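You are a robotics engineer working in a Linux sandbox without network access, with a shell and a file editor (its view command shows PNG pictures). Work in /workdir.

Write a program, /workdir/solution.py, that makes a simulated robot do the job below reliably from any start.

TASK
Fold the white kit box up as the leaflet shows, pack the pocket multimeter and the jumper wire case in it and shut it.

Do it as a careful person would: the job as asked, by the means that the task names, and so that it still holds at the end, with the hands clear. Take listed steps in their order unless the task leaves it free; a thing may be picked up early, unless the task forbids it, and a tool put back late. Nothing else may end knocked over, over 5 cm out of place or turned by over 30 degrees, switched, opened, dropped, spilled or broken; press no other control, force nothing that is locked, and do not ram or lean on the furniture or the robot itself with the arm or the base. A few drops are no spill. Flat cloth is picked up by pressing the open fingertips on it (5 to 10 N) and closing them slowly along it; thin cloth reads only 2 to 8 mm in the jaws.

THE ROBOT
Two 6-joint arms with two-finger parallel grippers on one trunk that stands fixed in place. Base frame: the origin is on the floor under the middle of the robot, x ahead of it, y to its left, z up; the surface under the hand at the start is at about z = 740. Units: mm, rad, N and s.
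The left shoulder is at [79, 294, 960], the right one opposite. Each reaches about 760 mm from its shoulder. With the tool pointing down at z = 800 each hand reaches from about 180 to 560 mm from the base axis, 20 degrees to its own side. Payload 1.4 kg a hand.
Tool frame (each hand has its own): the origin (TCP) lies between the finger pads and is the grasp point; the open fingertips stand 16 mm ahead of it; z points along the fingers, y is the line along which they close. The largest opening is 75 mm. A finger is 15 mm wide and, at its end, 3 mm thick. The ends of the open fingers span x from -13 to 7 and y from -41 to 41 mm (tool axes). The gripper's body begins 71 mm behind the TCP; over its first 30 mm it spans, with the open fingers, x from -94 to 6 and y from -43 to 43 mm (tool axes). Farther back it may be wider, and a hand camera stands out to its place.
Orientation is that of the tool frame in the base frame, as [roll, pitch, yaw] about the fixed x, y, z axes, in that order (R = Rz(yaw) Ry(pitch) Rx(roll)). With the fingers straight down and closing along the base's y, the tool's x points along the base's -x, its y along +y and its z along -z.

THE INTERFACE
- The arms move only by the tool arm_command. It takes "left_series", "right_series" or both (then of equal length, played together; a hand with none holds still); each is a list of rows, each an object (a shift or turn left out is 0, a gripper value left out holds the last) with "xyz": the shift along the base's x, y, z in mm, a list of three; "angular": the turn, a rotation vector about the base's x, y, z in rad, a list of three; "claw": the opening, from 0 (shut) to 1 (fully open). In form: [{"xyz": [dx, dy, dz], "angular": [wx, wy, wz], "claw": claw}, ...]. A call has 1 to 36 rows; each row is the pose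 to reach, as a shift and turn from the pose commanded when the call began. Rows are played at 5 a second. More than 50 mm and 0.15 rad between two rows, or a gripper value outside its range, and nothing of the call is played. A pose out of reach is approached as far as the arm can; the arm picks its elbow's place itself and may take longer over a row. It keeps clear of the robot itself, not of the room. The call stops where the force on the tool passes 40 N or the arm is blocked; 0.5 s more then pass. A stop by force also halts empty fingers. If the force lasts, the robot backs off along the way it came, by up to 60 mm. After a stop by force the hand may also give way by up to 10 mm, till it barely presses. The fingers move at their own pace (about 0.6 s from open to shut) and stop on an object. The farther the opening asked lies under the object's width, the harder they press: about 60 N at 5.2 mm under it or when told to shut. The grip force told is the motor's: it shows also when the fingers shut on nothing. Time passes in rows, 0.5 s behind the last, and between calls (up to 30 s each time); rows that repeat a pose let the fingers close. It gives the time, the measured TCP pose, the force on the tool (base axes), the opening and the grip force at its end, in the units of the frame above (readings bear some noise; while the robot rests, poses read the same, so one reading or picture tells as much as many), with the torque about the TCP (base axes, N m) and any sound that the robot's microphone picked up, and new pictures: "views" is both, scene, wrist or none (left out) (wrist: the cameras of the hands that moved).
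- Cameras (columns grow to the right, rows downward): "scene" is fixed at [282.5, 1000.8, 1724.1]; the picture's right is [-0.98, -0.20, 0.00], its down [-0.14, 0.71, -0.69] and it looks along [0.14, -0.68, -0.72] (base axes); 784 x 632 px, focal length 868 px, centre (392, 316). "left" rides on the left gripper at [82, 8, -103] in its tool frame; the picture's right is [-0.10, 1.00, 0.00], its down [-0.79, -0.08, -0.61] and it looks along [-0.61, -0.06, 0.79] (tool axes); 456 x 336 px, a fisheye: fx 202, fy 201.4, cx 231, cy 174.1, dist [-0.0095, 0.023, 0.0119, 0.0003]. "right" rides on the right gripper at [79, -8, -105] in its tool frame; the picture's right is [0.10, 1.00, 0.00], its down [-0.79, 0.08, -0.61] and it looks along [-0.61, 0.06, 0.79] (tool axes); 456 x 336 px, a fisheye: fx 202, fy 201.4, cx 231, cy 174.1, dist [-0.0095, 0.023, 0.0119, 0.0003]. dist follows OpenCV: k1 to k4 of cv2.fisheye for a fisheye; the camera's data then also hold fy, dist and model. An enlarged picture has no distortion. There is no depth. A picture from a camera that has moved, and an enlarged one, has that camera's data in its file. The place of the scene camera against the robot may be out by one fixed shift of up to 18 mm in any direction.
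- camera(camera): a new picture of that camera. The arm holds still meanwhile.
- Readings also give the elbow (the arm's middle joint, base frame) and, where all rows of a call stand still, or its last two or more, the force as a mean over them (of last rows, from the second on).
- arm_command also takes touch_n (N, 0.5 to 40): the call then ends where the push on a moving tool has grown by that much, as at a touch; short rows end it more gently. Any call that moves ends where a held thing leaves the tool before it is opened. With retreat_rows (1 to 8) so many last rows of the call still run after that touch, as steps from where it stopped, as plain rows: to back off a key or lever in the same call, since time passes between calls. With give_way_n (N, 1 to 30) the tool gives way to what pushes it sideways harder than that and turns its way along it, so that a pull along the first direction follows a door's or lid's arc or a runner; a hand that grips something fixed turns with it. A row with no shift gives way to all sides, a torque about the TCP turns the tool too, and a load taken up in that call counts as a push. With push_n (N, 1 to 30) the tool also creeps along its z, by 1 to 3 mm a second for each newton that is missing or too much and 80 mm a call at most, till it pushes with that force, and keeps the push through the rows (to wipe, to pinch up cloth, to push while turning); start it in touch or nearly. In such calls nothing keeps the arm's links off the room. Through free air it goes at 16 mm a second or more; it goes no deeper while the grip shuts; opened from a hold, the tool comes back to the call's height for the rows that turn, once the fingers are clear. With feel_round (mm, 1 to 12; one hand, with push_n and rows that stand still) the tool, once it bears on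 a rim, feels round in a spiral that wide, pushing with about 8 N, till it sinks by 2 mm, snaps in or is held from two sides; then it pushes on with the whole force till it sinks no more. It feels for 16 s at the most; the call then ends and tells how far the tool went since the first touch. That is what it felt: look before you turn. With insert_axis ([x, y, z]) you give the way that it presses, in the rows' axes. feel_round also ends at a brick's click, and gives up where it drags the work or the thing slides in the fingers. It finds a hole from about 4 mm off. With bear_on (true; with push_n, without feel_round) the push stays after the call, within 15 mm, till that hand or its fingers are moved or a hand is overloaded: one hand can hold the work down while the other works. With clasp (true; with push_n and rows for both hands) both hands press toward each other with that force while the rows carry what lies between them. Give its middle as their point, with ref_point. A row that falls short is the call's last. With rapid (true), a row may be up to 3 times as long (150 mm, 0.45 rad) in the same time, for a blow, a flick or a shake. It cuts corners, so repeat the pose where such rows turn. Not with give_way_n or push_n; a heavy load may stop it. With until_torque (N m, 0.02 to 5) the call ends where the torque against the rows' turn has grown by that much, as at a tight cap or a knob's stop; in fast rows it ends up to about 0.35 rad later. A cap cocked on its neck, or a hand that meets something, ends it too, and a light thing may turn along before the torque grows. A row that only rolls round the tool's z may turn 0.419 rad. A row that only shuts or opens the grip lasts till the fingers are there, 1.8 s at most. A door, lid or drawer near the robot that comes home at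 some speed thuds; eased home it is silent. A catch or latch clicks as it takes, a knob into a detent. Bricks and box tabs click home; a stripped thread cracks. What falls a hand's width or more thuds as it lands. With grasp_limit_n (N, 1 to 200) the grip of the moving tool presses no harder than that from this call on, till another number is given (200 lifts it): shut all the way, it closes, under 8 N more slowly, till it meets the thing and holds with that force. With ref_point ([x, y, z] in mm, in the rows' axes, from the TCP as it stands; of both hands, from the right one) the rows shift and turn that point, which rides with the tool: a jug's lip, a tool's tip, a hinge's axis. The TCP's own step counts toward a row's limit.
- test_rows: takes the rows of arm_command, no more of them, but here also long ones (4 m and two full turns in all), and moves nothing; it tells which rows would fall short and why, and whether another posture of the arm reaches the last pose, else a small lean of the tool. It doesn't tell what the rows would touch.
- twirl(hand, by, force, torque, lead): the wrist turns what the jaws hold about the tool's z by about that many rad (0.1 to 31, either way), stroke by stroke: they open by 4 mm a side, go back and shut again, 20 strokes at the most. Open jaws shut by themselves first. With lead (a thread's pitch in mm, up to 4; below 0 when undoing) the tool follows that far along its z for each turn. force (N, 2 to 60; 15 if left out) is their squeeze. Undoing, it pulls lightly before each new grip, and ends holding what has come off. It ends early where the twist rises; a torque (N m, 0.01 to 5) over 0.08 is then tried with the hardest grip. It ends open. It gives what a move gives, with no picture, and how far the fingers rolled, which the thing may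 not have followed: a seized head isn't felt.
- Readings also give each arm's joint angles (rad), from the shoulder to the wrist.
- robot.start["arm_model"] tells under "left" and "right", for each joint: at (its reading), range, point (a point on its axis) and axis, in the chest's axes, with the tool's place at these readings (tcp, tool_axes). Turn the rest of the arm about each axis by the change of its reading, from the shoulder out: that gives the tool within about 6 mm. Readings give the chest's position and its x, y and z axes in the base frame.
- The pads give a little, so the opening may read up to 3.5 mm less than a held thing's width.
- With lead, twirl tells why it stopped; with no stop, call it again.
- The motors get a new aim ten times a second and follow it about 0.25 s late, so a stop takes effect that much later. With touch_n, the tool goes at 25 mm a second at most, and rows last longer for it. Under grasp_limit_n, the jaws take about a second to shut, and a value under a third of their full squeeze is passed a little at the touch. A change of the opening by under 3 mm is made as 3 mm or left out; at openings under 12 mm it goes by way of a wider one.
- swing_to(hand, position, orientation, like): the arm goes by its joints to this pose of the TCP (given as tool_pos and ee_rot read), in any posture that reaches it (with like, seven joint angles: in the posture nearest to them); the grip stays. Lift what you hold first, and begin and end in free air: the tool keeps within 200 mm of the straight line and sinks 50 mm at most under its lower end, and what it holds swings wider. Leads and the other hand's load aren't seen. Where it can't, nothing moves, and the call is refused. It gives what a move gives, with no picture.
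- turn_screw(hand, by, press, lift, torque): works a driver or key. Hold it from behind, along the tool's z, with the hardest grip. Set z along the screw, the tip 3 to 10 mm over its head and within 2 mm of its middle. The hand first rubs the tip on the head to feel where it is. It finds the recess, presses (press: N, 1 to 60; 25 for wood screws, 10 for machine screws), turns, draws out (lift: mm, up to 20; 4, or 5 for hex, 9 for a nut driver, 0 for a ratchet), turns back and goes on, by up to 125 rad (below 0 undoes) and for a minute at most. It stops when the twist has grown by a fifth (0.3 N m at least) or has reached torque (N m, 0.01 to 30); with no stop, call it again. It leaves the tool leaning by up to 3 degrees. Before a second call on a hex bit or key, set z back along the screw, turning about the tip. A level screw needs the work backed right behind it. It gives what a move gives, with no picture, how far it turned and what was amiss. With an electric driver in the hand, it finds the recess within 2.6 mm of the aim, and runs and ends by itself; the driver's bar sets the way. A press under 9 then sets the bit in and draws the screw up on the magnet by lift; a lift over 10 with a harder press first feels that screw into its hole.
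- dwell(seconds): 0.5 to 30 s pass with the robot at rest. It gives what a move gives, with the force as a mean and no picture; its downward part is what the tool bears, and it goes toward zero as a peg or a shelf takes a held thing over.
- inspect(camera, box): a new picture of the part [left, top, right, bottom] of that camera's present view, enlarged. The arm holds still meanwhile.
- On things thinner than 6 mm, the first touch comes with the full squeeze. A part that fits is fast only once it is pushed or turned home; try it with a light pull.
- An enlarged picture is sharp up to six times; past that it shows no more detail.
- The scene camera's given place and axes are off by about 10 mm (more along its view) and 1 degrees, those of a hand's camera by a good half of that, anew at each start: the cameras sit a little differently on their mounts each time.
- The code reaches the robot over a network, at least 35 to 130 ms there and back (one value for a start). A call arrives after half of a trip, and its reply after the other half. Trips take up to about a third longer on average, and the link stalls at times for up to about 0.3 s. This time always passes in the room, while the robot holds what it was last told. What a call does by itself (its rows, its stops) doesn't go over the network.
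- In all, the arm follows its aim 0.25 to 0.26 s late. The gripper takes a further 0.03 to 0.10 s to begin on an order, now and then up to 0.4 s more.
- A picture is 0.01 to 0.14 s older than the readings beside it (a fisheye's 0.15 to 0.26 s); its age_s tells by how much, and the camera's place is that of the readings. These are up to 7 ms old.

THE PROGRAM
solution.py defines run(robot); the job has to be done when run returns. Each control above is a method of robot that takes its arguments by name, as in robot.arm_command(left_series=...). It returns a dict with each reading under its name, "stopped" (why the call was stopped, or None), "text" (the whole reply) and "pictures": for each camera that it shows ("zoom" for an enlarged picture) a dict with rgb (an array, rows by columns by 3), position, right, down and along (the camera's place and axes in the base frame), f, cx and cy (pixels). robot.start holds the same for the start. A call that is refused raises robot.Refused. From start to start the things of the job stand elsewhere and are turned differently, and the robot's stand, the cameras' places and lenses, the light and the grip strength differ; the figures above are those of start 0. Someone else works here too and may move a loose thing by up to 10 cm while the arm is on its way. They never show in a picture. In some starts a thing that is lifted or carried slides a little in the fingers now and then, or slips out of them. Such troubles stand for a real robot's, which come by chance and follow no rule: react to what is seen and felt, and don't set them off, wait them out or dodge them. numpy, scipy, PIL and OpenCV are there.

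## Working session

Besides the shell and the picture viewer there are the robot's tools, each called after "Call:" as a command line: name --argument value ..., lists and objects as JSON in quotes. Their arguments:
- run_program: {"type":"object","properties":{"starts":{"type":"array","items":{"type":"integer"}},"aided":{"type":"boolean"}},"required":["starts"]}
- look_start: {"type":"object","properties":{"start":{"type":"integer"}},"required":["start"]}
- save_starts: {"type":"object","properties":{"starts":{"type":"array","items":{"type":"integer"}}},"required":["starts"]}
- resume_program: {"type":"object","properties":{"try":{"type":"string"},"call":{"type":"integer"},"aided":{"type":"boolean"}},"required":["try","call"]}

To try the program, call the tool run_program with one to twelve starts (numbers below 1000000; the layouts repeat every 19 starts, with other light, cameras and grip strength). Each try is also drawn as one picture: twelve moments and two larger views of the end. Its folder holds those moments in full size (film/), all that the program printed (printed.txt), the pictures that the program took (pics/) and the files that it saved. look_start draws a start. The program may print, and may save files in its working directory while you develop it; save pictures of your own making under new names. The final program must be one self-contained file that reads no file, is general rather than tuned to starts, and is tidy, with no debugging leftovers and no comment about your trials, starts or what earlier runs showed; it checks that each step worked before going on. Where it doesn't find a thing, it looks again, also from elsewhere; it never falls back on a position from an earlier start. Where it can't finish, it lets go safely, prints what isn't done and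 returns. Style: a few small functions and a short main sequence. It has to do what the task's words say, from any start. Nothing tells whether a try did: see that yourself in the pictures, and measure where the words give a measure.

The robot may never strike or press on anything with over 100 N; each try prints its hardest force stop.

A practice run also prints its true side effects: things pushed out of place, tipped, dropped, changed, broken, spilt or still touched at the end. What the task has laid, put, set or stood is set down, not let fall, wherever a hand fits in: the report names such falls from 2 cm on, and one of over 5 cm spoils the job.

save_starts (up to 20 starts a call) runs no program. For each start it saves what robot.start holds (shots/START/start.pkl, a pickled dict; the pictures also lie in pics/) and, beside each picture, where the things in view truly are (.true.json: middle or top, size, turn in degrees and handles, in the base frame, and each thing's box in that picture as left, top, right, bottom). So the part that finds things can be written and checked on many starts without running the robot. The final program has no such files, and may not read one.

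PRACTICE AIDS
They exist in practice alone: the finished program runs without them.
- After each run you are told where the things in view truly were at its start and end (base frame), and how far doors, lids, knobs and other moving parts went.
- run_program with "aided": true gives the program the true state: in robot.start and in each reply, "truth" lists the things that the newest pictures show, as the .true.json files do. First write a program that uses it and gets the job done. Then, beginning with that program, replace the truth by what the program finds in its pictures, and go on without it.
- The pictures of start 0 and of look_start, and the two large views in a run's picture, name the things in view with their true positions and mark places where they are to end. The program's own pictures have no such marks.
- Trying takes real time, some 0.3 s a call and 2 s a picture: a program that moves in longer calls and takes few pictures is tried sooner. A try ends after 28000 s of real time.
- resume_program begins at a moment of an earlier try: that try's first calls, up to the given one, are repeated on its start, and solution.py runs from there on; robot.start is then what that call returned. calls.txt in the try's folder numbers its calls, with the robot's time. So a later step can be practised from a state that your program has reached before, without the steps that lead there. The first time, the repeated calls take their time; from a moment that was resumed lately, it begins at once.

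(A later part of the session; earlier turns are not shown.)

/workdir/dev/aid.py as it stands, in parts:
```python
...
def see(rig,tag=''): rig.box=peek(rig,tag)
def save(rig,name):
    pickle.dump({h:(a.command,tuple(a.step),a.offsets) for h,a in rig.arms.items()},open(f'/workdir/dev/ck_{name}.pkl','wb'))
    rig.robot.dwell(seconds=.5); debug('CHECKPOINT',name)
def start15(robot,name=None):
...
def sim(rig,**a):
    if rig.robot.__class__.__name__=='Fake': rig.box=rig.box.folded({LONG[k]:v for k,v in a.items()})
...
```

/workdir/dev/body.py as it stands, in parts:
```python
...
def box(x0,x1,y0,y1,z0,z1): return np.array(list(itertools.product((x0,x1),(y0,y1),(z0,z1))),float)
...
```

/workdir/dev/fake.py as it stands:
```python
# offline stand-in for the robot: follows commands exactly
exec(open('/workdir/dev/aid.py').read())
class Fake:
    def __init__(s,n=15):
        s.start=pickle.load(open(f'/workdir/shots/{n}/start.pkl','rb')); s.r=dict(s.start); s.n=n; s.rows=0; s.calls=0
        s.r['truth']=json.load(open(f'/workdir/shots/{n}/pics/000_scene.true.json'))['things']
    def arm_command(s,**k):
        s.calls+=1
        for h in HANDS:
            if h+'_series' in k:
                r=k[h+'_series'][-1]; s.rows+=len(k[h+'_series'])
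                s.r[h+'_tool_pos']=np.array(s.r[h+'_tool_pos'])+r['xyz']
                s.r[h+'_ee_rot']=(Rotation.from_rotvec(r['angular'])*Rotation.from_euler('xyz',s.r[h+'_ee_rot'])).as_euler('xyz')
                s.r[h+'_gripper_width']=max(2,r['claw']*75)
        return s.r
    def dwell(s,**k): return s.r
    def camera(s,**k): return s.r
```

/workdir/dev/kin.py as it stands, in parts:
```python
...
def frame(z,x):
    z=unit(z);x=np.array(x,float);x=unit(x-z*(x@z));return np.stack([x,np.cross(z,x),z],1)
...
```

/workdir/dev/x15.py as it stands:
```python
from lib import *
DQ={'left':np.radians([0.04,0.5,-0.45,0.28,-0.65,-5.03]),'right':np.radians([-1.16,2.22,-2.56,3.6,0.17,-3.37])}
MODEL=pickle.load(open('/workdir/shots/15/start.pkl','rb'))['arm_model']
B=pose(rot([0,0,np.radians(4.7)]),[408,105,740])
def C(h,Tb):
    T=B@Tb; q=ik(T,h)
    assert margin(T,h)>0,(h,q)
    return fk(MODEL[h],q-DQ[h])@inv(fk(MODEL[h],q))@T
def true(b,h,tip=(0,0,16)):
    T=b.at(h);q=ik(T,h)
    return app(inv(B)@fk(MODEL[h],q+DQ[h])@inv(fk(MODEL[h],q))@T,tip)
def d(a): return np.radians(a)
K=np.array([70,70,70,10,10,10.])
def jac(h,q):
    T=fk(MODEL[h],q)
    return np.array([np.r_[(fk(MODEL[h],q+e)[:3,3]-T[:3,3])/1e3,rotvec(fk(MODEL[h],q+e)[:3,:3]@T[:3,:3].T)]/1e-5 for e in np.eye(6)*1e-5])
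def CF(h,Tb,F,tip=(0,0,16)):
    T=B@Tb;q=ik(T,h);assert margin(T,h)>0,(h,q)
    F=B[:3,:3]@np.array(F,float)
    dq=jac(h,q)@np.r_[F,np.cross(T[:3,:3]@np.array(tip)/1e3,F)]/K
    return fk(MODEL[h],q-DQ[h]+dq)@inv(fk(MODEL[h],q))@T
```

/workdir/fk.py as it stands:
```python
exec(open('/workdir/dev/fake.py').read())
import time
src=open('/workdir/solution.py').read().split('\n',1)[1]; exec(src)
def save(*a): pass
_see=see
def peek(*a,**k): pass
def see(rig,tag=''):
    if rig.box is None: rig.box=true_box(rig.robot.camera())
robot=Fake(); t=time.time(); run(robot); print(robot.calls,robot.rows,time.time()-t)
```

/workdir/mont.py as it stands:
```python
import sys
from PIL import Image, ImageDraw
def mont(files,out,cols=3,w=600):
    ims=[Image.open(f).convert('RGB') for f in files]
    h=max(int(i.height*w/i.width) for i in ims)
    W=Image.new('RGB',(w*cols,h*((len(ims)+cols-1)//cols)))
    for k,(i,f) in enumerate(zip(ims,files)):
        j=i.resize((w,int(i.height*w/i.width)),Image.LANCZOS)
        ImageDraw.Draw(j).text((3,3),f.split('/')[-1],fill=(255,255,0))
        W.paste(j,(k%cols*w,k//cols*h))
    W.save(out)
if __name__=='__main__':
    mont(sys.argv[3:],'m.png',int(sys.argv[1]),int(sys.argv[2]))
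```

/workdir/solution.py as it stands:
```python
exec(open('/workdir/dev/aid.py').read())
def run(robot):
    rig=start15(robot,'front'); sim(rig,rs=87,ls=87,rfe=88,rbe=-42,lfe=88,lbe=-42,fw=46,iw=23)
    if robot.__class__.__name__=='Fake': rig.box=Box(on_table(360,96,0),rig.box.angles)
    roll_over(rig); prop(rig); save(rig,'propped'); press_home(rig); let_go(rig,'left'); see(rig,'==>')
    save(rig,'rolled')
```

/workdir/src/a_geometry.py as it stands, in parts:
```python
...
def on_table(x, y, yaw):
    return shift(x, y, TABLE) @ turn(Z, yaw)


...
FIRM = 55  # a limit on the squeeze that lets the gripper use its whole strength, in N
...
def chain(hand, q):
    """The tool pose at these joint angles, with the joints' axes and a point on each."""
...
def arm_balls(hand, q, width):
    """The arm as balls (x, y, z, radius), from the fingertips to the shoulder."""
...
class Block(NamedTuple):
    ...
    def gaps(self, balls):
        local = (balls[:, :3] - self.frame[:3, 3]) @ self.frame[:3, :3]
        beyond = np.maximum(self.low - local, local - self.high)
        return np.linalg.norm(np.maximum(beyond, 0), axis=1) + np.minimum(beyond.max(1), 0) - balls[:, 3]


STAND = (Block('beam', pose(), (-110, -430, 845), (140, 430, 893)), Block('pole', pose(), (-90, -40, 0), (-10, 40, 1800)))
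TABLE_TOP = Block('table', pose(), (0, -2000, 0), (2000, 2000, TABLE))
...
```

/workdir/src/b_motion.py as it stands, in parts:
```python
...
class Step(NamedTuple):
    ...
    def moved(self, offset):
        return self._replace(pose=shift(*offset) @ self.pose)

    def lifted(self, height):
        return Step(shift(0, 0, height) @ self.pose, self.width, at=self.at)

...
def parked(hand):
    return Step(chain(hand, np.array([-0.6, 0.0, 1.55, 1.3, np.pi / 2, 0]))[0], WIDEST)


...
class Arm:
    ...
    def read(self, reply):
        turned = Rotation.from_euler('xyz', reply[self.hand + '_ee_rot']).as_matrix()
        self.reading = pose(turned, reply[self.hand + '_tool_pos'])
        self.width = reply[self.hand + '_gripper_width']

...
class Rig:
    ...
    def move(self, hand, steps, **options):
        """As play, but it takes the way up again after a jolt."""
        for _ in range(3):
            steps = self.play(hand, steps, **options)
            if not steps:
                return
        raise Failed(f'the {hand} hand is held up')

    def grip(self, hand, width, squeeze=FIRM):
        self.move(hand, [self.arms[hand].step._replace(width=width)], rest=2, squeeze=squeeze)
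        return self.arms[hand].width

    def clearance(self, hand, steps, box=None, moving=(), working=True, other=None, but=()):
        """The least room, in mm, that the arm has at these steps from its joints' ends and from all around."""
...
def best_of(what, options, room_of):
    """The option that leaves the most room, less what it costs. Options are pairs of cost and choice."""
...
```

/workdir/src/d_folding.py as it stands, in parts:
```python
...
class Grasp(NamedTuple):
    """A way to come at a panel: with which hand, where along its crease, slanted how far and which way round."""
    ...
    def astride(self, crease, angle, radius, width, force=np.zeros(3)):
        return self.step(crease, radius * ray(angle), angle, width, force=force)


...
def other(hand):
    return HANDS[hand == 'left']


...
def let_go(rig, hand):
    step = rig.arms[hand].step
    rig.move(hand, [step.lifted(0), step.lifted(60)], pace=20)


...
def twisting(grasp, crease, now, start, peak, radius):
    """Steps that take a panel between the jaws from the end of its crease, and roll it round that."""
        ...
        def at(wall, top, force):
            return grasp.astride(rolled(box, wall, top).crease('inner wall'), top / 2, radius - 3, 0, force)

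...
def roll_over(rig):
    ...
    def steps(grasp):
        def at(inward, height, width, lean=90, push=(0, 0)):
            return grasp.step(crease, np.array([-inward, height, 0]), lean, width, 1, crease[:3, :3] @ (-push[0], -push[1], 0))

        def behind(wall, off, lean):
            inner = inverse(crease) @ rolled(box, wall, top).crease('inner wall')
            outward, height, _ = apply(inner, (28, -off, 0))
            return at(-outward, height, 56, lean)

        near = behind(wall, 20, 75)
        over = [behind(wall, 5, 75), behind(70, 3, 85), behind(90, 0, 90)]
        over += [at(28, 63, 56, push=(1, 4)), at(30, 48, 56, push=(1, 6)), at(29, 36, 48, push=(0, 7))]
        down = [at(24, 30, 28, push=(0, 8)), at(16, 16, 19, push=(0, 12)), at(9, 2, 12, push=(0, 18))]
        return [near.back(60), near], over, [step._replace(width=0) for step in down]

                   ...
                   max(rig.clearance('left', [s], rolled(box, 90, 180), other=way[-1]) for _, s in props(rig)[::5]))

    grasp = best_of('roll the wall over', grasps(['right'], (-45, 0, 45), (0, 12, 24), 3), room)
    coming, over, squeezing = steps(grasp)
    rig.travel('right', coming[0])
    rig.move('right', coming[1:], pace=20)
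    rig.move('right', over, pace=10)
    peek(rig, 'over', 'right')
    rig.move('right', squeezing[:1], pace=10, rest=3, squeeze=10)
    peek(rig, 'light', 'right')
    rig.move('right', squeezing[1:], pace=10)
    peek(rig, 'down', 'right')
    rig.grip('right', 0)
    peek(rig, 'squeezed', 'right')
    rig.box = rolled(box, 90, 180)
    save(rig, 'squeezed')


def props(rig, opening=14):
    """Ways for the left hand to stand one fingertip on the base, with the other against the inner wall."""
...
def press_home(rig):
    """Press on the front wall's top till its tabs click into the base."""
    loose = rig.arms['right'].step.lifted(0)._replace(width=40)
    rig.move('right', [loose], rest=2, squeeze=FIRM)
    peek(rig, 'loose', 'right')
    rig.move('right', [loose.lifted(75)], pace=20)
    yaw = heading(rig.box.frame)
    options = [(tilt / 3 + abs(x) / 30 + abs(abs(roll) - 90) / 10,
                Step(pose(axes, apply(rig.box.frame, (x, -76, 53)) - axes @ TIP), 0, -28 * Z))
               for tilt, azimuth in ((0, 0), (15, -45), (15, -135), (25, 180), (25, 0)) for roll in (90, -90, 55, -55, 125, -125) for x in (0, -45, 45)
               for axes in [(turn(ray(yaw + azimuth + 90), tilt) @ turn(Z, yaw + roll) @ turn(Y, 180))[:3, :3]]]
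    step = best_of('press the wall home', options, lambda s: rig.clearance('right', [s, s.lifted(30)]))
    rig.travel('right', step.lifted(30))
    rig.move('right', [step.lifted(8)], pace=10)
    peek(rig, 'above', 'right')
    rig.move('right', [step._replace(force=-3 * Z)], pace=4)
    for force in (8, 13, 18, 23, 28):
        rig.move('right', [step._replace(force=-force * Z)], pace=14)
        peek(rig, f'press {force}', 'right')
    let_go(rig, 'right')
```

Call:
resume_program --try "046_start15" --call 291 --aided true

```text
start 15: the program crashed; ended at 647 s after 21 calls; force stops 0; side effects: kit box is still touched; kit box front is still touched; kit box inner is still touched; picture: runs/051_start15/film.png
truly, at the start (base frame, mm): white kit box middle [408.0, 105.0, 741.0], turned 5.0 degrees; pocket multimeter middle [339.0, -268.0, 751.0], turned -165.0 degrees; white kit box inside top [408.0, 107.0, 743.0], turned 5.0 degrees; jumper wire case middle [467.0, -211.0, 749.0], turned 131.0 degrees; white kit box inner wall middle [421.0, -53.0, 741.0], turned to 0.0 degrees (shut 90.0, open 0.0); white kit box wall top middle [419.0, -26.0, 741.0], turned to -0.0 degrees (shut 90.0, open 0.0); white kit box left front ear middle [297.0, -12.0, 741.0], turned to -0.0 degrees (shut 90.0, open 0.0); white kit box lid flap middle [383.0, 405.0, 741.0], turned to 0.0 degrees (shut 90.0, open 0.0); white kit box front wall middle [417.0, 0.0, 741.0], turned to -0.0 degrees (shut 90.0, open 0.0); white kit box left lid wing middle [281.0, 304.0, 741.0], turned to 0.0 degrees (shut 90.0, open 0.0); white kit box lid middle [391.0, 310.0, 741.0], turned to 0.0 degrees (shut 90.0, open 0.0); white kit box right front ear middle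 [537.0, 8.0, 741.0], turned to -0.0 degrees (shut 90.0, open 0.0); white kit box left back ear middle [280.0, 200.0, 741.0], turned to 0.0 degrees (shut 90.0, open 0.0); white kit box left side middle [288.0, 95.0, 741.0], turned to 0.0 degrees (shut 90.0, open 0.0); white kit box right lid wing middle [501.0, 322.0, 741.0], turned to 0.0 degrees (shut 90.0, open 0.0); white kit box back wall middle [399.0, 210.0, 741.0], turned to -0.0 degrees (shut 90.0, open 0.0)
truly, at the end (base frame, mm): white kit box middle [361.0, 94.0, 741.0], turned 0.0 degrees; pocket multimeter middle [339.0, -268.0, 751.0], turned -165.0 degrees; white kit box inside top [361.0, 96.0, 743.0], turned 0.0 degrees; jumper wire case middle [467.0, -211.0, 749.0], turned 131.0 degrees; white kit box front wall middle [360.0, 13.0, 765.0], turned to 90.6 degrees (shut 90.0, open 0.0); white kit box inner wall middle [360.0, 19.0, 769.0], turned to 121.0 degrees (shut 90.0, open 0.0); white kit box wall top middle [360.0, 16.0, 790.0], turned to 58.3 degrees (shut 90.0, open 0.0); white kit box left front ear middle [292.0, 16.0, 766.0], turned to 89.9 degrees (shut 90.0, open 0.0); white kit box right front ear middle [429.0, 16.0, 766.0], turned to 89.9 degrees (shut 90.0, open 0.0); white kit box left side middle [263.0, 95.0, 765.0], turned to 88.1 degrees (shut 90.0, open 0.0); white kit box right side middle [458.0, 94.0, 765.0], turned to 87.9 degrees (shut 90.0, open 0.0); white kit box back wall middle [361.0, 199.0, 742.0], turned to 0.2 degrees (shut 90.0, open 0.0); white kit box left back ear middle [247.0, 193.0, 764.0], turned to -40.3 degrees (shut 90.0, open 0.0); white kit box right back ear middle [476.0, 191.0, 764.0], turned to -42.8 degrees (shut 90.0, open 0.0); white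 kit box lid middle [362.0, 299.0, 742.0], turned to -0.2 degrees (shut 90.0, open 0.0); white kit box left lid wing middle [251.0, 303.0, 742.0], turned to 0.2 degrees (shut 90.0, open 0.0)
truly, parts that move: white kit box inner wall turns from 90 (shut) to 0 (open) degrees: 0 at the start, 0 to 129.1 on the way, 121 at the end; white kit box wall top turns from 90 (shut) to 0 (open) degrees: -0 at the start, -0 to 58.3 on the way, 58.3 at the end; white kit box left front ear turns from 90 (shut) to 0 (open) degrees: -0 at the start, -0 to 90 on the way, 89.9 at the end; white kit box lid flap turns from 90 (shut) to 0 (open) degrees: 0 at the start, 0 to 0 on the way, 0 at the end; white kit box front wall turns from 90 (shut) to 0 (open) degrees: -0 at the start, -0 to 90.6 on the way, 90.6 at the end; white kit box left lid wing turns from 90 (shut) to 0 (open) degrees: 0 at the start, 0 to 0.2 on the way, 0.2 at the end; white kit box lid turns from 90 (shut) to 0 (open) degrees: 0 at the start, -0.2 to 0 on the way, -0.2 at the end; white kit box right front ear turns from 90 (shut) to 0 (open) degrees: -0 at the start, -0 to 90 on the way, 89.9 at the end
[622.0] start 361,94,-0.3 rs=85 ls=87 rfe=88 lfe=88 rbe=-43 lbe=-40 fw=46 iw=23
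plan roll the wall over right 0 0 1 10.6 arm
[629.5] over 361,94,-0.3 rs=85 ls=87 rfe=90 lfe=90 rbe=-43 lbe=-40 fw=89 wt=14 iw=120| r [ -6.6 -55.4 30. ][ -6.9 -103.7 30.6] e[-0.2 -2.8 -7.2][-0.7 0.2 -0.3] w48.3 F[-3 -1 5]
[631.2] light 361,94,-0.2 rs=86 ls=87 rfe=90 lfe=90 rbe=-43 lbe=-40 fw=90 wt=11 iw=129| r [ -7.2 -52.2 14.8][ -7.4 -84.5 14.7] e[ -0.8 3.2 -16.7][ 0.1 -0.1 -0.3] w32.3 F[-1 1 2]
[633.8] down 361,94,-0.2 rs=87 ls=87 rfe=90 lfe=90 rbe=-43 lbe=-40 fw=90 wt=26 iw=128| r [ -7.2 -58.3 -3.2][ -7.3 -83.6 -3.4] e[-0.8 7.3 -6.8][ 0.5 -0.4 -0.2] w25.3 F[ 0 3 17]
[635.2] squeezed 361,94,-0.2 rs=87 ls=88 rfe=90 lfe=90 rbe=-43 lbe=-40 fw=91 wt=38 iw=127| r [ -7.7 -64.2 -3.1][ -7.8 -82.4 -3.3] e[-1.3 5. -6.7][ 0.5 -0.2 -0.3] w18.2 F[ 3 2 16]
CHECKPOINT squeezed
plan prop the inner wall z[0.28, -0.77, -0.57] x[-0.94, -0.34, -0.0] 15.1 stand
[642.6] against 361,94,-0.2 rs=88 ls=88 rfe=90 lfe=90 rbe=-43 lbe=-40 fw=91 wt=58 iw=121| l [-46.3 -66.5 12.6][-43.8 -73.9 24.1] e[ 0.2 -2.4 3. ][-0.6 -0.6 -0.6] w13.9 F[1 3 1]
STOP  ["left hand out of reach, approached as far as the arm can: row 5 (row 5: the arm would meet the robot's body; short by 14.0 mm and 0.052 rad)"]
STOP  ["left hand out of reach, approached as far as the arm can: row 1 (row 1: the arm would meet the robot's body; short by 8.0 mm and 0.035 rad)"]
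STOP  ["left hand out of reach, approached as far as the arm can: row 1 (row 1: the arm would meet the robot's body; short by 9.0 mm and 0.035 rad)"]
Traceback (most recent call last):
  File "solution.py", line 5, in run
    roll_over(rig); prop(rig); save(rig,'propped'); press_home(rig); let_go(rig,'left'); see(rig,'==>')
                    ~~~~^^^^^
  File "/workdir/src/d_folding.py", line 321, in prop
    rig.move('left', [step._replace(force=-3 * inward + step.force)], pace=16)
    ~~~~~~~~^^^^^^^^^^^^^^^^^^^^^^^^^^^^^^^^^^^^^^^^^^^^^^^^^^^^^^^^^^^^^^^^^^
  File "/workdir/src/b_motion.py", line 120, in move
    raise Failed(f'the {hand} hand is held up')
<run_path>.Failed: the left hand is held up
```

```bash
cd /workdir && cat > dev/t.py <<'E'
exec(open('/workdir/dev/aid.py').read())
exec(open('/workdir/dev/fake.py').read())
rig=start15(Fake(),'squeezed')
rig.box=Box(on_table(361,94,-.2),{'left side':90,'right side':90,'left front ear':90,'right front ear':90,'front wall':90,'wall top':90,'inner wall':90})
inward = rig.box.frame[:3, 1]
step = best_of('prop the inner wall', props(rig), lambda s: rig.clearance('left', [s, s.lifted(8).moved(30 * inward)]))
for st in (step.lifted(0),step._replace(force=-3 * inward + step.force*.6),step._replace(force=-3 * inward + step.force)):
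    q=rig.arms['left'].aim(st); print(np.round(q,2).tolist())
    b=arm_balls('left',q,14)
    g=STAND[0].gaps(b); print('beam',g.min(),g.argmin()-GRIPPER_BALLS,b[g.argmin()])
    r=arm_balls('right',rig.arms['right'].aim(rig.arms['right'].step),8)
    d=cdist(b[:,:3],r[:,:3])-b[:,3:]-r[:,3]; i,j=np.unravel_index(d.argmin(),d.shape); print('arm',d.min(),b[i],r[j])
    print(chain('left',q)[2])
E
python dev/t.py 2>&1 | cut -c1-170; cat dev/collfit2.py | head -30; grep -rh "would meet\|would " runs/*/printed.txt | grep -o "the arm would [a-z' ]*" | sort | uniq -c
```

```text
[0.0] start 408,105,4.7 
plan prop the inner wall z[0.28, -0.77, -0.57] x[-0.94, -0.34, -0.0] 15.2 stand
[0.43, 0.71, 2.55, -0.91, 0.96, 1.13]
beam 35.705335139561306 -4 [200.1  91.3 836.6  25. ]
arm 1.1645522366361014 [338.   53.2 781.    4.8] [347.1  40.8 785.6  10. ]
[[  60.   300.   960. ]
 [  78.1  291.6  960. ]
 [ 234.8  219.1 1159.7]
 [ 262.7  206.2  909.4]
 [ 310.6  184.   857.4]
 [ 310.6  184.   857.4]]
[0.44, 0.77, 2.57, -0.78, 1.05, 1.1]
beam 25.432200888802164 -4 [181.2  97.3 816.   25. ]
arm 48.21194528210432 [302.4  49.  717.9   1.6] [341.2  10.8 721.8   4.8]
[[  60.   300.   960. ]
 [  78.1  291.4  960. ]
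 [ 243.1  212.7 1150.4]
 [ 254.7  207.2  898.6]
 [ 292.2  189.3  837.2]
 [ 292.2  189.3  837.2]]
[0.44, 0.8, 2.58, -0.69, 1.12, 1.07]
beam 25.406553704446758 -4 [165.5 105.6 801.5  25. ]
arm 69.77789785155909 [270.8 106.5 778.9  10. ] [249.7  13.7 822.7  25. ]
[[  60.   300.   960. ]
 [  78.1  291.4  960. ]
 [ 249.4  209.7 1143.5]
 [ 248.5  210.1  891.3]
 [ 277.1  196.5  824.3]
 [ 277.1  196.5  824.3]]
from x15 import *
import re,body
from body import *
from collections import defaultdict
np.set_printoptions(precision=0)
D=pickle.load(open('../runs/012_start15/coll.pkl','rb'))
S=[]
for h,P,O,t,shut in D:
    o='left' if h=='right' else 'right'
    m=re.findall(r'fall short: row (\d) \(row \d: ([^;]*); short by ([\d.]+) mm',t)
    if 'every' in t: S.append((0,shut,{h:frames(P[1],h),o:frames(O,o)}))
    elif m and m[0][0]=='2' and 'other arm' in m[0][1]:
        S.append((1,shut,{h:frames(interp(P[1],P[0],float(m[0][2])/300),h),o:frames(O,o)}))
PP={(h,s):prep(parts(h,0 if s else 75)) for h in H for s in (0,1)}
for kind in (1,0):
    acc=defaultdict(list)
    for k,shut,F in S:
        if k!=kind: continue
        g=gap(F['left'],PP['left',shut],F['right'],PP['right',shut])
        if kind or g[0]<0: acc[tuple(sorted(g[1:]))].append(g[0])
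    for k in sorted(acc): print(k,len(acc[k]),np.percentile(acc[k],[0,10,25,50,75,90,100]))
    print()
     35 the arm would meet the other arm
      6 the arm would meet the robot's body
```

```bash
cd /workdir && python - <<'E'
s=open('src/d_folding.py').read()
s=s.replace("down = [at(24, 30, 28, push=(0, 8)), at(16, 16, 19, push=(0, 12)), at(9, 2, 12, push=(0, 18))]","down = [at(24, 26, 28, push=(0, 7)), at(16, 12, 19, push=(0, 5)), at(8, 8, 11, push=(0, 2))]")
s=s.replace("""    rig.move('right', squeezing[:1], pace=10, rest=3, squeeze=10)
    peek(rig, 'light', 'right')
    rig.move('right', squeezing[1:], pace=10)
    peek(rig, 'down', 'right')
    rig.grip('right', 0)
""","""    rig.move('right', squeezing[:1], pace=10, rest=3, squeeze=10)
    peek(rig, 'light', 'right')
    rig.move('right', squeezing[1:], pace=6, rest=6, squeeze=FIRM)
    peek(rig, 'down', 'right')
    rig.move('right', [squeezing[-1]._replace(force=-15 * Z)], pace=14)
""")
open('src/d_folding.py','w').write(s)
s=open('src/a_geometry.py').read()
s=s.replace("(-110, -430, 845), (140, 430, 893)","(-110, -430, 700), (140, 430, 893)")
open('src/a_geometry.py','w').write(s)
E
python fk.py | tail -7 | cut -c1-200
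```

```text
plan roll the wall over right 0 0 1 11.7 arm
plan prop the inner wall z[0.0, -0.82, -0.57] x[-1.0, -0.0, 0.0] 11.8 arm
plan press the wall home z[0.0, -0.0, -1.0] x[-0.57, 0.82, -0.0] 27.6 arm
24 135 0.7325904369354248
```

Call:
resume_program --try "046_start15" --call 291 --aided true

```text
start 15: the program ran to its end; ended at 668 s after 42 calls; force stops 0; side effects: none; picture: runs/052_start15/film.png
truly, at the start (base frame, mm): white kit box middle [408.0, 105.0, 741.0], turned 5.0 degrees; pocket multimeter middle [339.0, -268.0, 751.0], turned -165.0 degrees; white kit box inside top [408.0, 107.0, 743.0], turned 5.0 degrees; jumper wire case middle [467.0, -211.0, 749.0], turned 131.0 degrees; white kit box inner wall middle [421.0, -53.0, 741.0], turned to 0.0 degrees (shut 90.0, open 0.0); white kit box wall top middle [419.0, -26.0, 741.0], turned to -0.0 degrees (shut 90.0, open 0.0); white kit box left front ear middle [297.0, -12.0, 741.0], turned to -0.0 degrees (shut 90.0, open 0.0); white kit box lid flap middle [383.0, 405.0, 741.0], turned to 0.0 degrees (shut 90.0, open 0.0); white kit box front wall middle [417.0, 0.0, 741.0], turned to -0.0 degrees (shut 90.0, open 0.0); white kit box left lid wing middle [281.0, 304.0, 741.0], turned to 0.0 degrees (shut 90.0, open 0.0); white kit box lid middle [391.0, 310.0, 741.0], turned to 0.0 degrees (shut 90.0, open 0.0); white kit box right front ear middle [537.0, 8.0, 741.0], turned to -0.0 degrees (shut 90.0, open 0.0); white kit box left back ear middle [280.0, 200.0, 741.0], turned to 0.0 degrees (shut 90.0, open 0.0); white kit box left side middle [288.0, 95.0, 741.0], turned to 0.0 degrees (shut 90.0, open 0.0); white kit box right lid wing middle [501.0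, 322.0, 741.0], turned to 0.0 degrees (shut 90.0, open 0.0); white kit box back wall middle [399.0, 210.0, 741.0], turned to -0.0 degrees (shut 90.0, open 0.0)
truly, at the end (base frame, mm): white kit box middle [360.0, 75.0, 741.0], turned 1.0 degrees; pocket multimeter middle [339.0, -268.0, 751.0], turned -165.0 degrees; white kit box inside top [360.0, 77.0, 743.0], turned 1.0 degrees; jumper wire case middle [467.0, -211.0, 749.0], turned 131.0 degrees; white kit box left front ear middle [293.0, -6.0, 766.0], turned to 87.7 degrees (shut 90.0, open 0.0); white kit box inner wall middle [362.0, -13.0, 793.0], turned to 71.4 degrees (shut 90.0, open 0.0); white kit box left side middle [263.0, 73.0, 765.0], turned to 88.3 degrees (shut 90.0, open 0.0); white kit box wall top middle [362.0, -35.0, 782.0], turned to 38.6 degrees (shut 90.0, open 0.0); white kit box front wall middle [362.0, -21.0, 760.0], turned to 52.3 degrees (shut 90.0, open 0.0); white kit box right front ear middle [429.0, -3.0, 766.0], turned to 87.7 degrees (shut 90.0, open 0.0); white kit box right side middle [457.0, 77.0, 765.0], turned to 88.3 degrees (shut 90.0, open 0.0); white kit box left back ear middle [243.0, 171.0, 764.0], turned to -40.3 degrees (shut 90.0, open 0.0); white kit box back wall middle [358.0, 180.0, 741.0], turned to -0.0 degrees (shut 90.0, open 0.0); white kit box lid middle [356.0, 280.0, 741.0], turned to 0.0 degrees (shut 90.0, open 0.0); white kit box left lid wing middle [245.0, 281.0, 742.0], turned to 0.2 degrees (shut 90.0, open 0.0); white kit box right lid wing middle [466.0, 286.0, 742.0], turned to 0.5 degrees (shut 90.0, open 0.0)
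truly, parts that move: white kit box inner wall turns from 90 (shut) to 0 (open) degrees: 0 at the start, 0 to 126.1 on the way, 71.4 at the end; white kit box wall top turns from 90 (shut) to 0 (open) degrees: -0 at the start, -0 to 69.9 on the way, 38.6 at the end; white kit box left front ear turns from 90 (shut) to 0 (open) degrees: -0 at the start, -0 to 89.9 on the way, 87.7 at the end; white kit box lid flap turns from 90 (shut) to 0 (open) degrees: 0 at the start, 0 to 0 on the way, 0 at the end; white kit box front wall turns from 90 (shut) to 0 (open) degrees: -0 at the start, -0 to 90.6 on the way, 52.3 at the end; white kit box left lid wing turns from 90 (shut) to 0 (open) degrees: 0 at the start, 0 to 0.2 on the way, 0.2 at the end; white kit box lid turns from 90 (shut) to 0 (open) degrees: 0 at the start, -0.2 to 0 on the way, 0 at the end; white kit box right front ear turns from 90 (shut) to 0 (open) degrees: -0 at the start, -0 to 90 on the way, 87.7 at the end
=118| r [ -6.7 -54.8 31.4][ -6.8 -103.1 31.7] e[-0.3 -2.2 -5.9][-0.4 0.1 -0.1] w48.3 F[-1 1 4]
[631.1] light 361,94,-0.2 rs=86 ls=87 rfe=90 lfe=90 rbe=-43 lbe=-40 fw=89 wt=9 iw=126| r [ -7.2 -49.7 13.6][ -7.3 -84.6 13.3] e[ -0.7 4.3 -14. ][ 0.5 -0.1 -0.2] w34.9 F[0 2 1]
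[634.0] down 361,94,-0.2 rs=88 ls=88 rfe=90 lfe=90 rbe=-43 lbe=-40 fw=91 wt=56 iw=123| r [ -7.1 -74.2 1.4][ -7.1 -82.5 1.4] e[-0.6 0.7 -8.1][-0.3 -0.3 -0.3] w8.3 F[2 2 1]
[635.4] squeezed 361,94,-0.2 rs=88 ls=88 rfe=90 lfe=90 rbe=-43 lbe=-40 fw=91 wt=58 iw=122| r [ -7.1 -75. -1.8][ -7.2 -83.3 -1.7] e[ -0.7 -0.1 -11.2][-0.3 -0.6 -0.3] w8.3 F[-5 -1 12]
CHECKPOINT squeezed
plan prop the inner wall z[-0.0, -0.82, -0.57] x[-1.0, 0.0, 0.0] 11.8 arm
[642.5] against 361,94,-0.2 rs=88 ls=88 rfe=90 lfe=90 rbe=-43 lbe=-40 fw=91 wt=58 iw=121| l [-48.9 -66.3 14.4][-49.1 -74.1 25.9] e[ 1. -2.7 4.8][-1.1 -0.7 -0.6] w13.9 F[0 1 1]
[645.9] propped 361,94,-0.2 rs=88 ls=88 rfe=90 lfe=90 rbe=-43 lbe=-40 fw=91 wt=59 iw=121| l [-50.4 -63.2 1.1][-50.5 -70.5 11.3] e[-0.6 0.4 -4.7][ 0.8 -0.7 0.2] w12.5 F[ 0 1 21]
CHECKPOINT propped
[649.3] loose 361,94,-0.2 rs=88 ls=88 rfe=90 lfe=90 rbe=-43 lbe=-40 fw=90 wt=57 iw=120| r [ -5.2 -60.1 7.9][ -5.4 -99.9 8.2] e[ 1.2 -0.9 -1.4][-0.4 0. -0.2] w39.8 F[-2 -3 1]
plan press the wall home z[0.0, -0.0, -1.0] x[-0.57, 0.82, -0.0] 27.9 arm
[655.0] above 361,94,-0.2 rs=88 ls=88 rfe=90 lfe=90 rbe=-43 lbe=-40 fw=90 wt=57 iw=120| r [-46.6 -69.6 63.4][-46.6 -69.6 63.4] e[2.1 0.8 2.4][ 0.1 -0.1 -0.1] w0.0 F[0 0 1]
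[657.6] press 8 361,94,-0.2 rs=88 ls=88 rfe=90 lfe=90 rbe=-43 lbe=-40 fw=90 wt=57 iw=120| r [-50.1 -73.7 51.5][-50.1 -73.7 51.5] e[-1.4 -3.1 -1.5][-1. 0.1 0.3] w0.0 F[-1 -2 9]
[658.8] press 13 361,94,-0.2 rs=88 ls=88 rfe=90 lfe=90 rbe=-43 lbe=-40 fw=90 wt=61 iw=116| r [-51.1 -73.8 50.2][-51.1 -73.8 50.2] e[-2.3 -3.2 -2.8][-1. 0.2 0.3] w0.0 F[ 0 -3 13]
[659.9] press 18 361,94,-0.2 rs=88 ls=88 rfe=90 lfe=90 rbe=-43 lbe=-40 fw=90 wt=70 iw=108| r [-50.2 -75.2 48.3][-50.2 -75.2 48.3] e[-1.4 -4.6 -4.6][-1.3 0.5 0.1] w0.0 F[ 0 0 18]
[661.0] press 23 361,94,-0.2 rs=88 ls=88 rfe=90 lfe=90 rbe=-43 lbe=-40 fw=90 wt=70 iw=108| r [-52.5 -76.5 46.3][-52.5 -76.5 46.3] e[-3.5 -5.8 -6.6][-1.5 0.9 0.1] w0.0 F[-1 0 23]
[662.0] press 28 361,94,-0.2 rs=88 ls=88 rfe=90 lfe=90 rbe=-43 lbe=-40 fw=90 wt=70 iw=108| r [-54.8 -78.3 41.4][-54.8 -78.3 41.4] e[ -5.7 -7.5 -11.5][-2. 1.2 0.2] w0.0 F[ 0 1 28]
[667.1] ==> 360,75,1.1 rs=88 ls=88 rfe=88 lfe=88 rbe=-43 lbe=-40 fw=52 wt=39 iw=71
CHECKPOINT rolled
```

```bash
cd /workdir && grep -n "dwell" runs/052_start15/calls.txt | tail -5 && python - <<'E'
s=open('src/d_folding.py').read()
s=s.replace("""    for force in (8, 13, 18, 23, 28):
        rig.move('right', [step._replace(force=-force * Z)], pace=14)
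        peek(rig, f'press {force}', 'right')
""","""    rig.move('right', [step._replace(force=-22 * Z)], pace=14)
    peek(rig, f'press', 'right')
    for w in (18, 22, 26):
        rig.move('left', [rig.arms['left'].step._replace(width=w)], rest=3)
        peek(rig, f'push', 'left')
    rig.move('right', [step._replace(force=-30 * Z)], pace=14)
    peek(rig, f'press', 'right')
""")
open('src/d_folding.py','w').write(s)
open('solution.py','w').write('''exec(open('/workdir/dev/aid.py').read())
def run(robot):
    rig=start15(robot,'propped'); sim(rig,rs=87,ls=87,rfe=88,rbe=-42,lfe=88,lbe=-42,fw=90,iw=90,wt=90)
    press_home(rig); let_go(rig,'left'); see(rig,'==>')
    save(rig,'rolled')
''')
E
```

```text
285:285 614.3 s dwell
291:291 622.0 s dwell
303:303 636.6 s dwell
312:312 647.1 s dwell
333:333 668.3 s dwell
```

Call:
resume_program --try "052_start15" --call 312 --aided true

```text
start 15: the program ran to its end; ended at 671 s after 22 calls; force stops 0; side effects: none; picture: runs/053_start15/film.png
truly, at the start (base frame, mm): white kit box middle [408.0, 105.0, 741.0], turned 5.0 degrees; pocket multimeter middle [339.0, -268.0, 751.0], turned -165.0 degrees; white kit box inside top [408.0, 107.0, 743.0], turned 5.0 degrees; jumper wire case middle [467.0, -211.0, 749.0], turned 131.0 degrees; white kit box inner wall middle [421.0, -53.0, 741.0], turned to 0.0 degrees (shut 90.0, open 0.0); white kit box wall top middle [419.0, -26.0, 741.0], turned to -0.0 degrees (shut 90.0, open 0.0); white kit box left front ear middle [297.0, -12.0, 741.0], turned to -0.0 degrees (shut 90.0, open 0.0); white kit box lid flap middle [383.0, 405.0, 741.0], turned to 0.0 degrees (shut 90.0, open 0.0); white kit box front wall middle [417.0, 0.0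, 741.0], turned to -0.0 degrees (shut 90.0, open 0.0); white kit box left lid wing middle [281.0, 304.0, 741.0], turned to 0.0 degrees (shut 90.0, open 0.0); white kit box lid middle [391.0, 310.0, 741.0], turned to 0.0 degrees (shut 90.0, open 0.0); white kit box right front ear middle [537.0, 8.0, 741.0], turned to -0.0 degrees (shut 90.0, open 0.0); white kit box left back ear middle [280.0, 200.0, 741.0], turned to 0.0 degrees (shut 90.0, open 0.0); white kit box left side middle [288.0, 95.0, 741.0], turned to 0.0 degrees (shut 90.0, open 0.0); white kit box right lid wing middle [501.0, 322.0, 741.0], turned to 0.0 degrees (shut 90.0, open 0.0); white kit box back wall middle [399.0, 210.0, 741.0], turned to -0.0 degrees (shut 90.0, open 0.0)
truly, at the end (base frame, mm): white kit box middle [361.0, 93.0, 742.0], turned 0.0 degrees; pocket multimeter middle [339.0, -268.0, 751.0], turned -165.0 degrees; white kit box inside top [361.0, 95.0, 743.0], turned 0.0 degrees; jumper wire case middle [467.0, -211.0, 749.0], turned 131.0 degrees; white kit box wall top middle [360.0, 14.0, 789.0], turned to 78.6 degrees (shut 90.0, open 0.0); white kit box left front ear middle [293.0, 15.0, 766.0], turned to 89.6 degrees (shut 90.0, open 0.0); white kit box inner wall middle [360.0, 18.0, 767.0], turned to 100.4 degrees (shut 90.0, open 0.0); white kit box front wall middle [360.0, 11.0, 765.0], turned to 89.5 degrees (shut 90.0, open 0.0); white kit box left side middle [264.0, 93.0, 765.0], turned to 88.8 degrees (shut 90.0, open 0.0); white kit box right front ear middle [428.0, 14.0, 766.0], turned to 89.6 degrees (shut 90.0, open 0.0); white kit box right side middle [458.0, 93.0, 765.0], turned to 88.8 degrees (shut 90.0, open 0.0); white kit box left back ear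 middle [247.0, 192.0, 765.0], turned to -40.3 degrees (shut 90.0, open 0.0); white kit box back wall middle [361.0, 198.0, 742.0], turned to -0.2 degrees (shut 90.0, open 0.0); white kit box right back ear middle [476.0, 190.0, 765.0], turned to -42.8 degrees (shut 90.0, open 0.0); white kit box lid middle [361.0, 298.0, 741.0], turned to 0.1 degrees (shut 90.0, open 0.0); white kit box left lid wing middle [251.0, 302.0, 742.0], turned to 0.2 degrees (shut 90.0, open 0.0)
truly, parts that move: white kit box inner wall turns from 90 (shut) to 0 (open) degrees: 0 at the start, 0 to 126.1 on the way, 100.4 at the end; white kit box wall top turns from 90 (shut) to 0 (open) degrees: -0 at the start, -0 to 80.3 on the way, 78.6 at the end; white kit box left front ear turns from 90 (shut) to 0 (open) degrees: -0 at the start, -0 to 89.9 on the way, 89.6 at the end; white kit box lid flap turns from 90 (shut) to 0 (open) degrees: 0 at the start, 0 to 0 on the way, 0 at the end; white kit box front wall turns from 90 (shut) to 0 (open) degrees: -0 at the start, -0 to 90.6 on the way, 89.5 at the end; white kit box left lid wing turns from 90 (shut) to 0 (open) degrees: 0 at the start, 0 to 0.2 on the way, 0.2 at the end; white kit box lid turns from 90 (shut) to 0 (open) degrees: 0 at the start, -0.2 to 0.1 on the way, 0.1 at the end; white kit box right front ear turns from 90 (shut) to 0 (open) degrees: -0 at the start, -0 to 90 on the way, 89.6 at the end
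[647.1] start 361,94,-0.2 rs=88 ls=88 rfe=90 lfe=90 rbe=-43 lbe=-40 fw=91 wt=59 iw=121
[649.4] loose 361,94,-0.2 rs=88 ls=88 rfe=90 lfe=90 rbe=-43 lbe=-40 fw=90 wt=57 iw=120| r [ -7.2 -59.9 7.3][ -7.4 -99.7 7.6] e[-0.7 -0.7 -2.1][-0.5 0.3 -0.2] w39.8 F[ 0 -1 -1]
plan press the wall home z[0.0, -0.0, -1.0] x[-0.57, 0.82, -0.0] 28.1 arm
[655.1] above 361,94,-0.2 rs=88 ls=88 rfe=90 lfe=90 rbe=-43 lbe=-40 fw=90 wt=57 iw=120| r [-45.6 -69.6 63.2][-45.6 -69.6 63.2] e[3.1 1. 2.2][ 0.2 -0.1 -0.1] w0.0 F[ 0 -1 2]
[658.6] press 361,94,-0.2 rs=88 ls=88 rfe=90 lfe=90 rbe=-43 lbe=-40 fw=90 wt=70 iw=108| r [-52.7 -76.2 46.5][-52.7 -76.2 46.5] e[-3.8 -5.4 -6.5][-1.4 0.7 -0.2] w0.0 F[ 1 0 24]
[660.1] push 361,94,-0.2 rs=88 ls=88 rfe=90 lfe=90 rbe=-43 lbe=-40 fw=90 wt=70 iw=109| l [-51. -61.8 1. ][-51.1 -71.3 14.1] e[-1.1 0.5 -3.4][ 0.8 -0.4 0.1] w16.2 F[-1 2 19]
[661.8] push 361,94,-0.2 rs=89 ls=89 rfe=90 lfe=90 rbe=-43 lbe=-40 fw=90 wt=78 iw=102| l [-50.6 -61. 0.9][-50.7 -72.3 16.8] e[-0.9 0.5 -2.2][ 0.4 -0.2 0. ] w19.5 F[ 0 3 21]
[663.5] push 361,94,-0.2 rs=89 ls=89 rfe=90 lfe=90 rbe=-43 lbe=-40 fw=90 wt=79 iw=101| l [-50.6 -59.6 0.7][-50.6 -72.6 19.3] e[-0.7 1. -1.2][-0.1 0.2 0.1] w22.6 F[ 0 3 21]
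TEXT heard: click, click
[664.7] press 361,94,-0.2 rs=89 ls=89 rfe=90 lfe=90 rbe=-43 lbe=-40 fw=90 wt=80 iw=100| r [-54.6 -78.6 39.8][-54.6 -78.6 39.8] e[ -5.6 -7.7 -13.1][-2. 1.5 -0.2] w0.0 F[ 0 0 29]
[669.8] ==> 361,93,-0.1 rs=89 ls=89 rfe=90 lfe=90 rbe=-43 lbe=-40 fw=90 wt=79 iw=100
CHECKPOINT rolled
```

```bash
cd /workdir && cat > dev/t.py <<'E'
exec(open('/workdir/dev/aid.py').read())
exec(open('/workdir/dev/fake.py').read())
rig=start15(Fake(),'rolled')
rig.things={}
A={k:90 for k in PANELS if 'lid' not in k and k!='base'}
for bx in ((361,94,0),(340,30,0),(340,-30,0),(400,30,0),(340,30,-15),(340,30,15),(300,150,0),(420,150,0)):
  print(bx)
  for name in ('left lid wing','right lid wing'):
    out=[]
    for bw in (50,75):
        rig.box=Box(on_table(*bx),{**A,'back wall':bw})
        crease=rig.box.crease(name); up=np.sign(crease[2,2])
        res=[]
        for hand in HANDS:
          for slant in (-30,-15,0):
            for flip in (1,-1):
              for ahead in (0,20,40):
                g=Grasp(hand,-36*up,-up*(90+slant),flip)
                st=sum(twisting(g,crease,0,ahead,145,31),[])
                r=rig.clearance(hand,st[::2],moving=[name],other=parked(other(hand)))
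                res.append((round(r),hand[0],slant,flip,ahead,rig.tightest))
        out.append((bw,sorted(res,reverse=True)[:2]))
    print('  ',name[:5],out)
E
python dev/t.py 2>&1 | cut -c1-220 | sed 's/np.float64//g;s/np.int64//g'
```

```text
[0.0] start 408,105,4.7 
(361, 94, 0)
   left  [(50, [(-17, 'l', -15, -1, 40, 'lid flap'), (-17, 'l', -15, -1, 20, 'lid flap')]), (75, [(16, 'l', -15, 1, 40, 'lid flap'), (8, 'l', -30, 1, 40, 'joints')])]
   right [(50, [(-20, 'l', -15, 1, 40, 'joints'), (-21, 'l', 0, 1, 40, 'joints')]), (75, [(-37, 'l', 0, -1, 40, 'joints'), (-37, 'l', 0, -1, 20, 'joints')])]
(340, 30, 0)
   left  [(50, [(9, 'l', -30, 1, 40, 'stand'), (-8, 'l', -30, 1, 20, 'stand')]), (75, [(16, 'l', -15, 1, 40, 'lid flap'), (16, 'l', -15, 1, 20, 'lid flap')])]
   right [(50, [(-33, 'l', -15, -1, 40, 'joints'), (-44, 'l', -15, 1, 40, 'joints')]), (75, [(-7, 'l', 0, -1, 40, 'joints'), (-7, 'l', 0, -1, 20, 'joints')])]
(340, -30, 0)
   left  [(50, [(16, 'l', -15, 1, 40, 'lid flap'), (9, 'l', -30, 1, 40, 'stand')]), (75, [(16, 'l', -15, 1, 40, 'lid flap'), (16, 'l', -15, 1, 20, 'lid flap')])]
   right [(50, [(-11, 'l', -15, -1, 40, 'joints'), (-36, 'l', 0, -1, 40, 'joints')]), (75, [(-5, 'l', 0, -1, 40, 'lid flap'), (-5, 'l', 0, -1, 20, 'lid flap')])]
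(400, 30, 0)
   left  [(50, [(18, 'l', -30, 1, 40, 'lid flap'), (-35, 'l', -15, 1, 40, 'joints')]), (75, [(16, 'l', -15, 1, 40, 'lid flap'), (11, 'l', -15, 1, 20, 'joints')])]
   right [(50, [(-45, 'l', -15, 1, 40, 'joints'), (-50, 'l', -15, -1, 40, 'joints')]), (75, [(-31, 'l', 0, -1, 40, 'joints'), (-31, 'l', 0, -1, 20, 'joints')])]
(340, 30, -15)
   left  [(50, [(-17, 'l', -15, -1, 40, 'lid flap'), (-17, 'l', -15, -1, 20, 'lid flap')]), (75, [(16, 'l', -15, 1, 40, 'joints'), (-4, 'l', -30, 1, 40, 'joints')])]
   right [(50, [(-18, 'l', 0, 1, 40, 'joints'), (-68, 'l', -15, 1, 40, 'joints')]), (75, [(-45, 'r', -30, 1, 40, 'joints'), (-47, 'r', -15, 1, 40, 'joints')])]
(340, 30, 15)
   left  [(50, [(5, 'l', -15, 1, 40, 'stand'), (3, 'l', -30, 1, 40, 'stand')]), (75, [(18, 'l', -30, 1, 40, 'lid flap'), (16, 'l', -15, 1, 40, 'lid flap')])]
   right [(50, [(16, 'l', -15, -1, 40, 'lid flap'), (16, 'l', -15, -1, 20, 'lid flap')]), (75, [(-5, 'l', 0, -1, 40, 'lid flap'), (-5, 'l', 0, -1, 20, 'lid flap')])]
(300, 150, 0)
   left  [(50, [(-11, 'l', -30, -1, 40, 'lid flap'), (-11, 'l', -30, -1, 20, 'lid flap')]), (75, [(16, 'l', -15, 1, 40, 'lid flap'), (10, 'l', -30, 1, 40, 'joints')])]
   right [(50, [(-17, 'l', -15, 1, 40, 'lid flap'), (-23, 'l', 0, 1, 40, 'lid flap')]), (75, [(-35, 'l', -15, -1, 40, 'joints'), (-35, 'l', -15, -1, 20, 'joints')])]
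(420, 150, 0)
   left  [(50, [(-11, 'l', -30, -1, 40, 'lid flap'), (-11, 'l', -30, -1, 20, 'lid flap')]), (75, [(-9, 'l', -30, 1, 40, 'joints'), (-22, 'l', -15, 1, 40, 'joints')])]
   right [(50, [(-33, 'l', 0, 1, 40, 'joints'), (-59, 'l', 0, 1, 20, 'joints')]), (75, [(-41, 'r', -15, 1, 40, 'joints'), (-42, 'r', 0, 1, 40, 'joints')])]
```

```bash
cd /workdir && ls pics | head -30; ls runs/001*/pics runs/002*/pics runs/003*/pics 2>/dev/null | grep -v json | head -40
```

```text
runs/002_start0/pics:
000_left.png
000_right.png
000_scene.png
001_zoom.png
002_zoom.png
003_zoom.png
004_zoom.png
005_zoom.png
006_zoom.png
007_zoom.png

runs/003_start15/pics:
000_left.png
000_right.png
000_scene.png
001_zoom.png
002_zoom.png
003_zoom.png
004_zoom.png
005_zoom.png
006_zoom.png
007_zoom.png
008_zoom.png
009_zoom.png
010_zoom.png
```

```bash
cd /workdir && python mont.py 4 250 runs/002_start0/pics/00[1-7]_zoom.png
```

```text
(no output)
```

View /workdir/m.png

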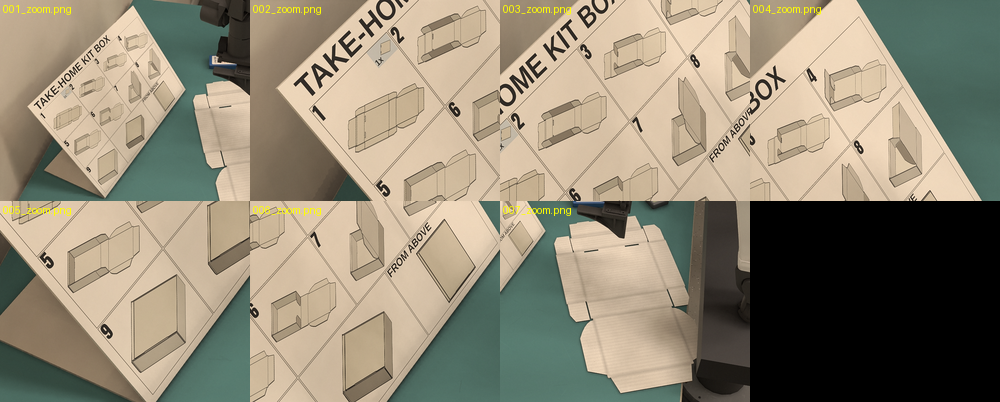

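```bash
cd /workdir && cat > dev/t.py <<'E'
exec(open('/workdir/dev/aid.py').read())
exec(open('/workdir/dev/fake.py').read())
rig=start15(Fake(),'rolled')
rig.things={}
A={k:90 for k in PANELS if 'lid' not in k and k!='base'}
code={'joints':'j','stand':'s','arm':'a','table':'t','lid':'l','lid flap':'f'}
for bx in ((350,110,0),(350,30,0)):
  for name in ('left lid wing','right lid wing'):
    print(bx,name,'  lid: 25 | 50 | 75 | 100 ; wing 0..150')
    for skew in (30,50,70,90):
      for flip in (1,-1):
        line=''
        for bw in (25,50,75,100):
            rig.box=Box(on_table(*bx),{**A,'back wall':min(bw,90),'lid':max(bw-90,0)})
            crease=rig.box.crease(name); up=np.sign(crease[2,2])
            g=Grasp('left',-40*up,-up*skew,flip)
            for th in range(0,151,15):
                r=rig.clearance('left',[g.astride(crease,th,26 if skew<60 else 30,3)],moving=[name],other=parked('right'))
                line+='#' if r>3 else code.get(rig.tightest,'.')
            line+=' | '
        if '###' in line: print(f'  {skew:3d} {flip:2d}',line)
E
python dev/t.py 2>&1 | cut -c1-220
```

```text
[0.0] start 408,105,4.7 
(350, 110, 0) left lid wing   lid: 25 | 50 | 75 | 100 ; wing 0..150
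   30  1 ssjjs#####j | sjss#####jj | jssss##jjjj | sssssjjjjjj | 
   30 -1 ssss######j | sss####jjjj | sssjjjjjjjj | ssjjjjjjjjj | 
   50  1 sjjjjj####j | sjj######## | jss######jj | sssssjjjjjj | 
   50 -1 sss#######f | ss#######jj | #####jjjjjj | #sssjjjjjjj | 
   70  1 sjjjjjj###f | jjjjj#####f | jj########f | ##########f | 
   70 -1 sssffffffff | ###fffffffj | ###ffffjjjj | ###ffjjjjjj | 
   90  1 sjjjjjjjj#f | jjjjjj####f | jjj#######f | j#########f | 
(350, 110, 0) right lid wing   lid: 25 | 50 | 75 | 100 ; wing 0..150
   30  1 jjjjj###### | jjjjj###### | jjjjjjj#### | jjjjjjjjj## | 
   30 -1 jjjjj#####j | jjjjjj####j | jjjjjjj###j | jjjjjjjjj## | 
   50  1 jjjjj#####f | jjjjj#####f | jjjjjj####f | jjjjjjjj##f | 
   50 -1 jjjjj###jjj | jjjjj####jj | jjjjjj####j | jjjjjjjj### | 
   70 -1 jjjjj##jjjj | jjjj#####jj | jjjjj#####j | jjjjjjj###f | 
   90 -1 jjjjjjjjjjj | #######jjjj | #########jj | jjjj######f | 
(350, 30, 0) left lid wing   lid: 25 | 50 | 75 | 100 ; wing 0..150
   30  1 jjjjs#####j | jsss#####jj | sssss#jjjjj | sssjjjjjjjj | 
   30 -1 jjjj######j | jjs#jjjjjjj | sssjjjjjjjj | ssjjjjjjjjj | 
   50  1 sjjs####### | jss######## | sss#####jjj | ssssjjjjjjj | 
   50 -1 sss#######f | ss#####jjjj | ####jjjjjjj | #ssjjjjjjjj | 
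   70  1 sjjjjj####f | jj########f | j#########f | ######jjjjj | 
   70 -1 sssffffffff | ###ffffffjj | ###fffjjjjj | ###fjjjjjjj | 
   90  1 sjjjjjjj##f | jjjj######f | jj########f | j#########f | 
(350, 30, 0) right lid wing   lid: 25 | 50 | 75 | 100 ; wing 0..150
   30  1 jjjjj###### | jjjjjj##### | jjjjjjjj### | jjjjjjjjj## | 
   30 -1 jjjjj###### | jjjjjj##### | jjjjjjjj### | jjjjjjjjj## | 
   50  1 jjjj######f | jjjjj#####f | jjjjjjj###f | jjjjjjjjj#f | 
   50 -1 jjjjj#####j | jjjjj#####j | jjjjjjj#### | jjjjjjjjj## | 
   70 -1 jjjj####jjj | jjjj######j | jjjjjj####f | jjjjjjjjj#f | 
   90 -1 ######jjjjj | ########jjj | ##########j | jjjjjjjj##f | 
```

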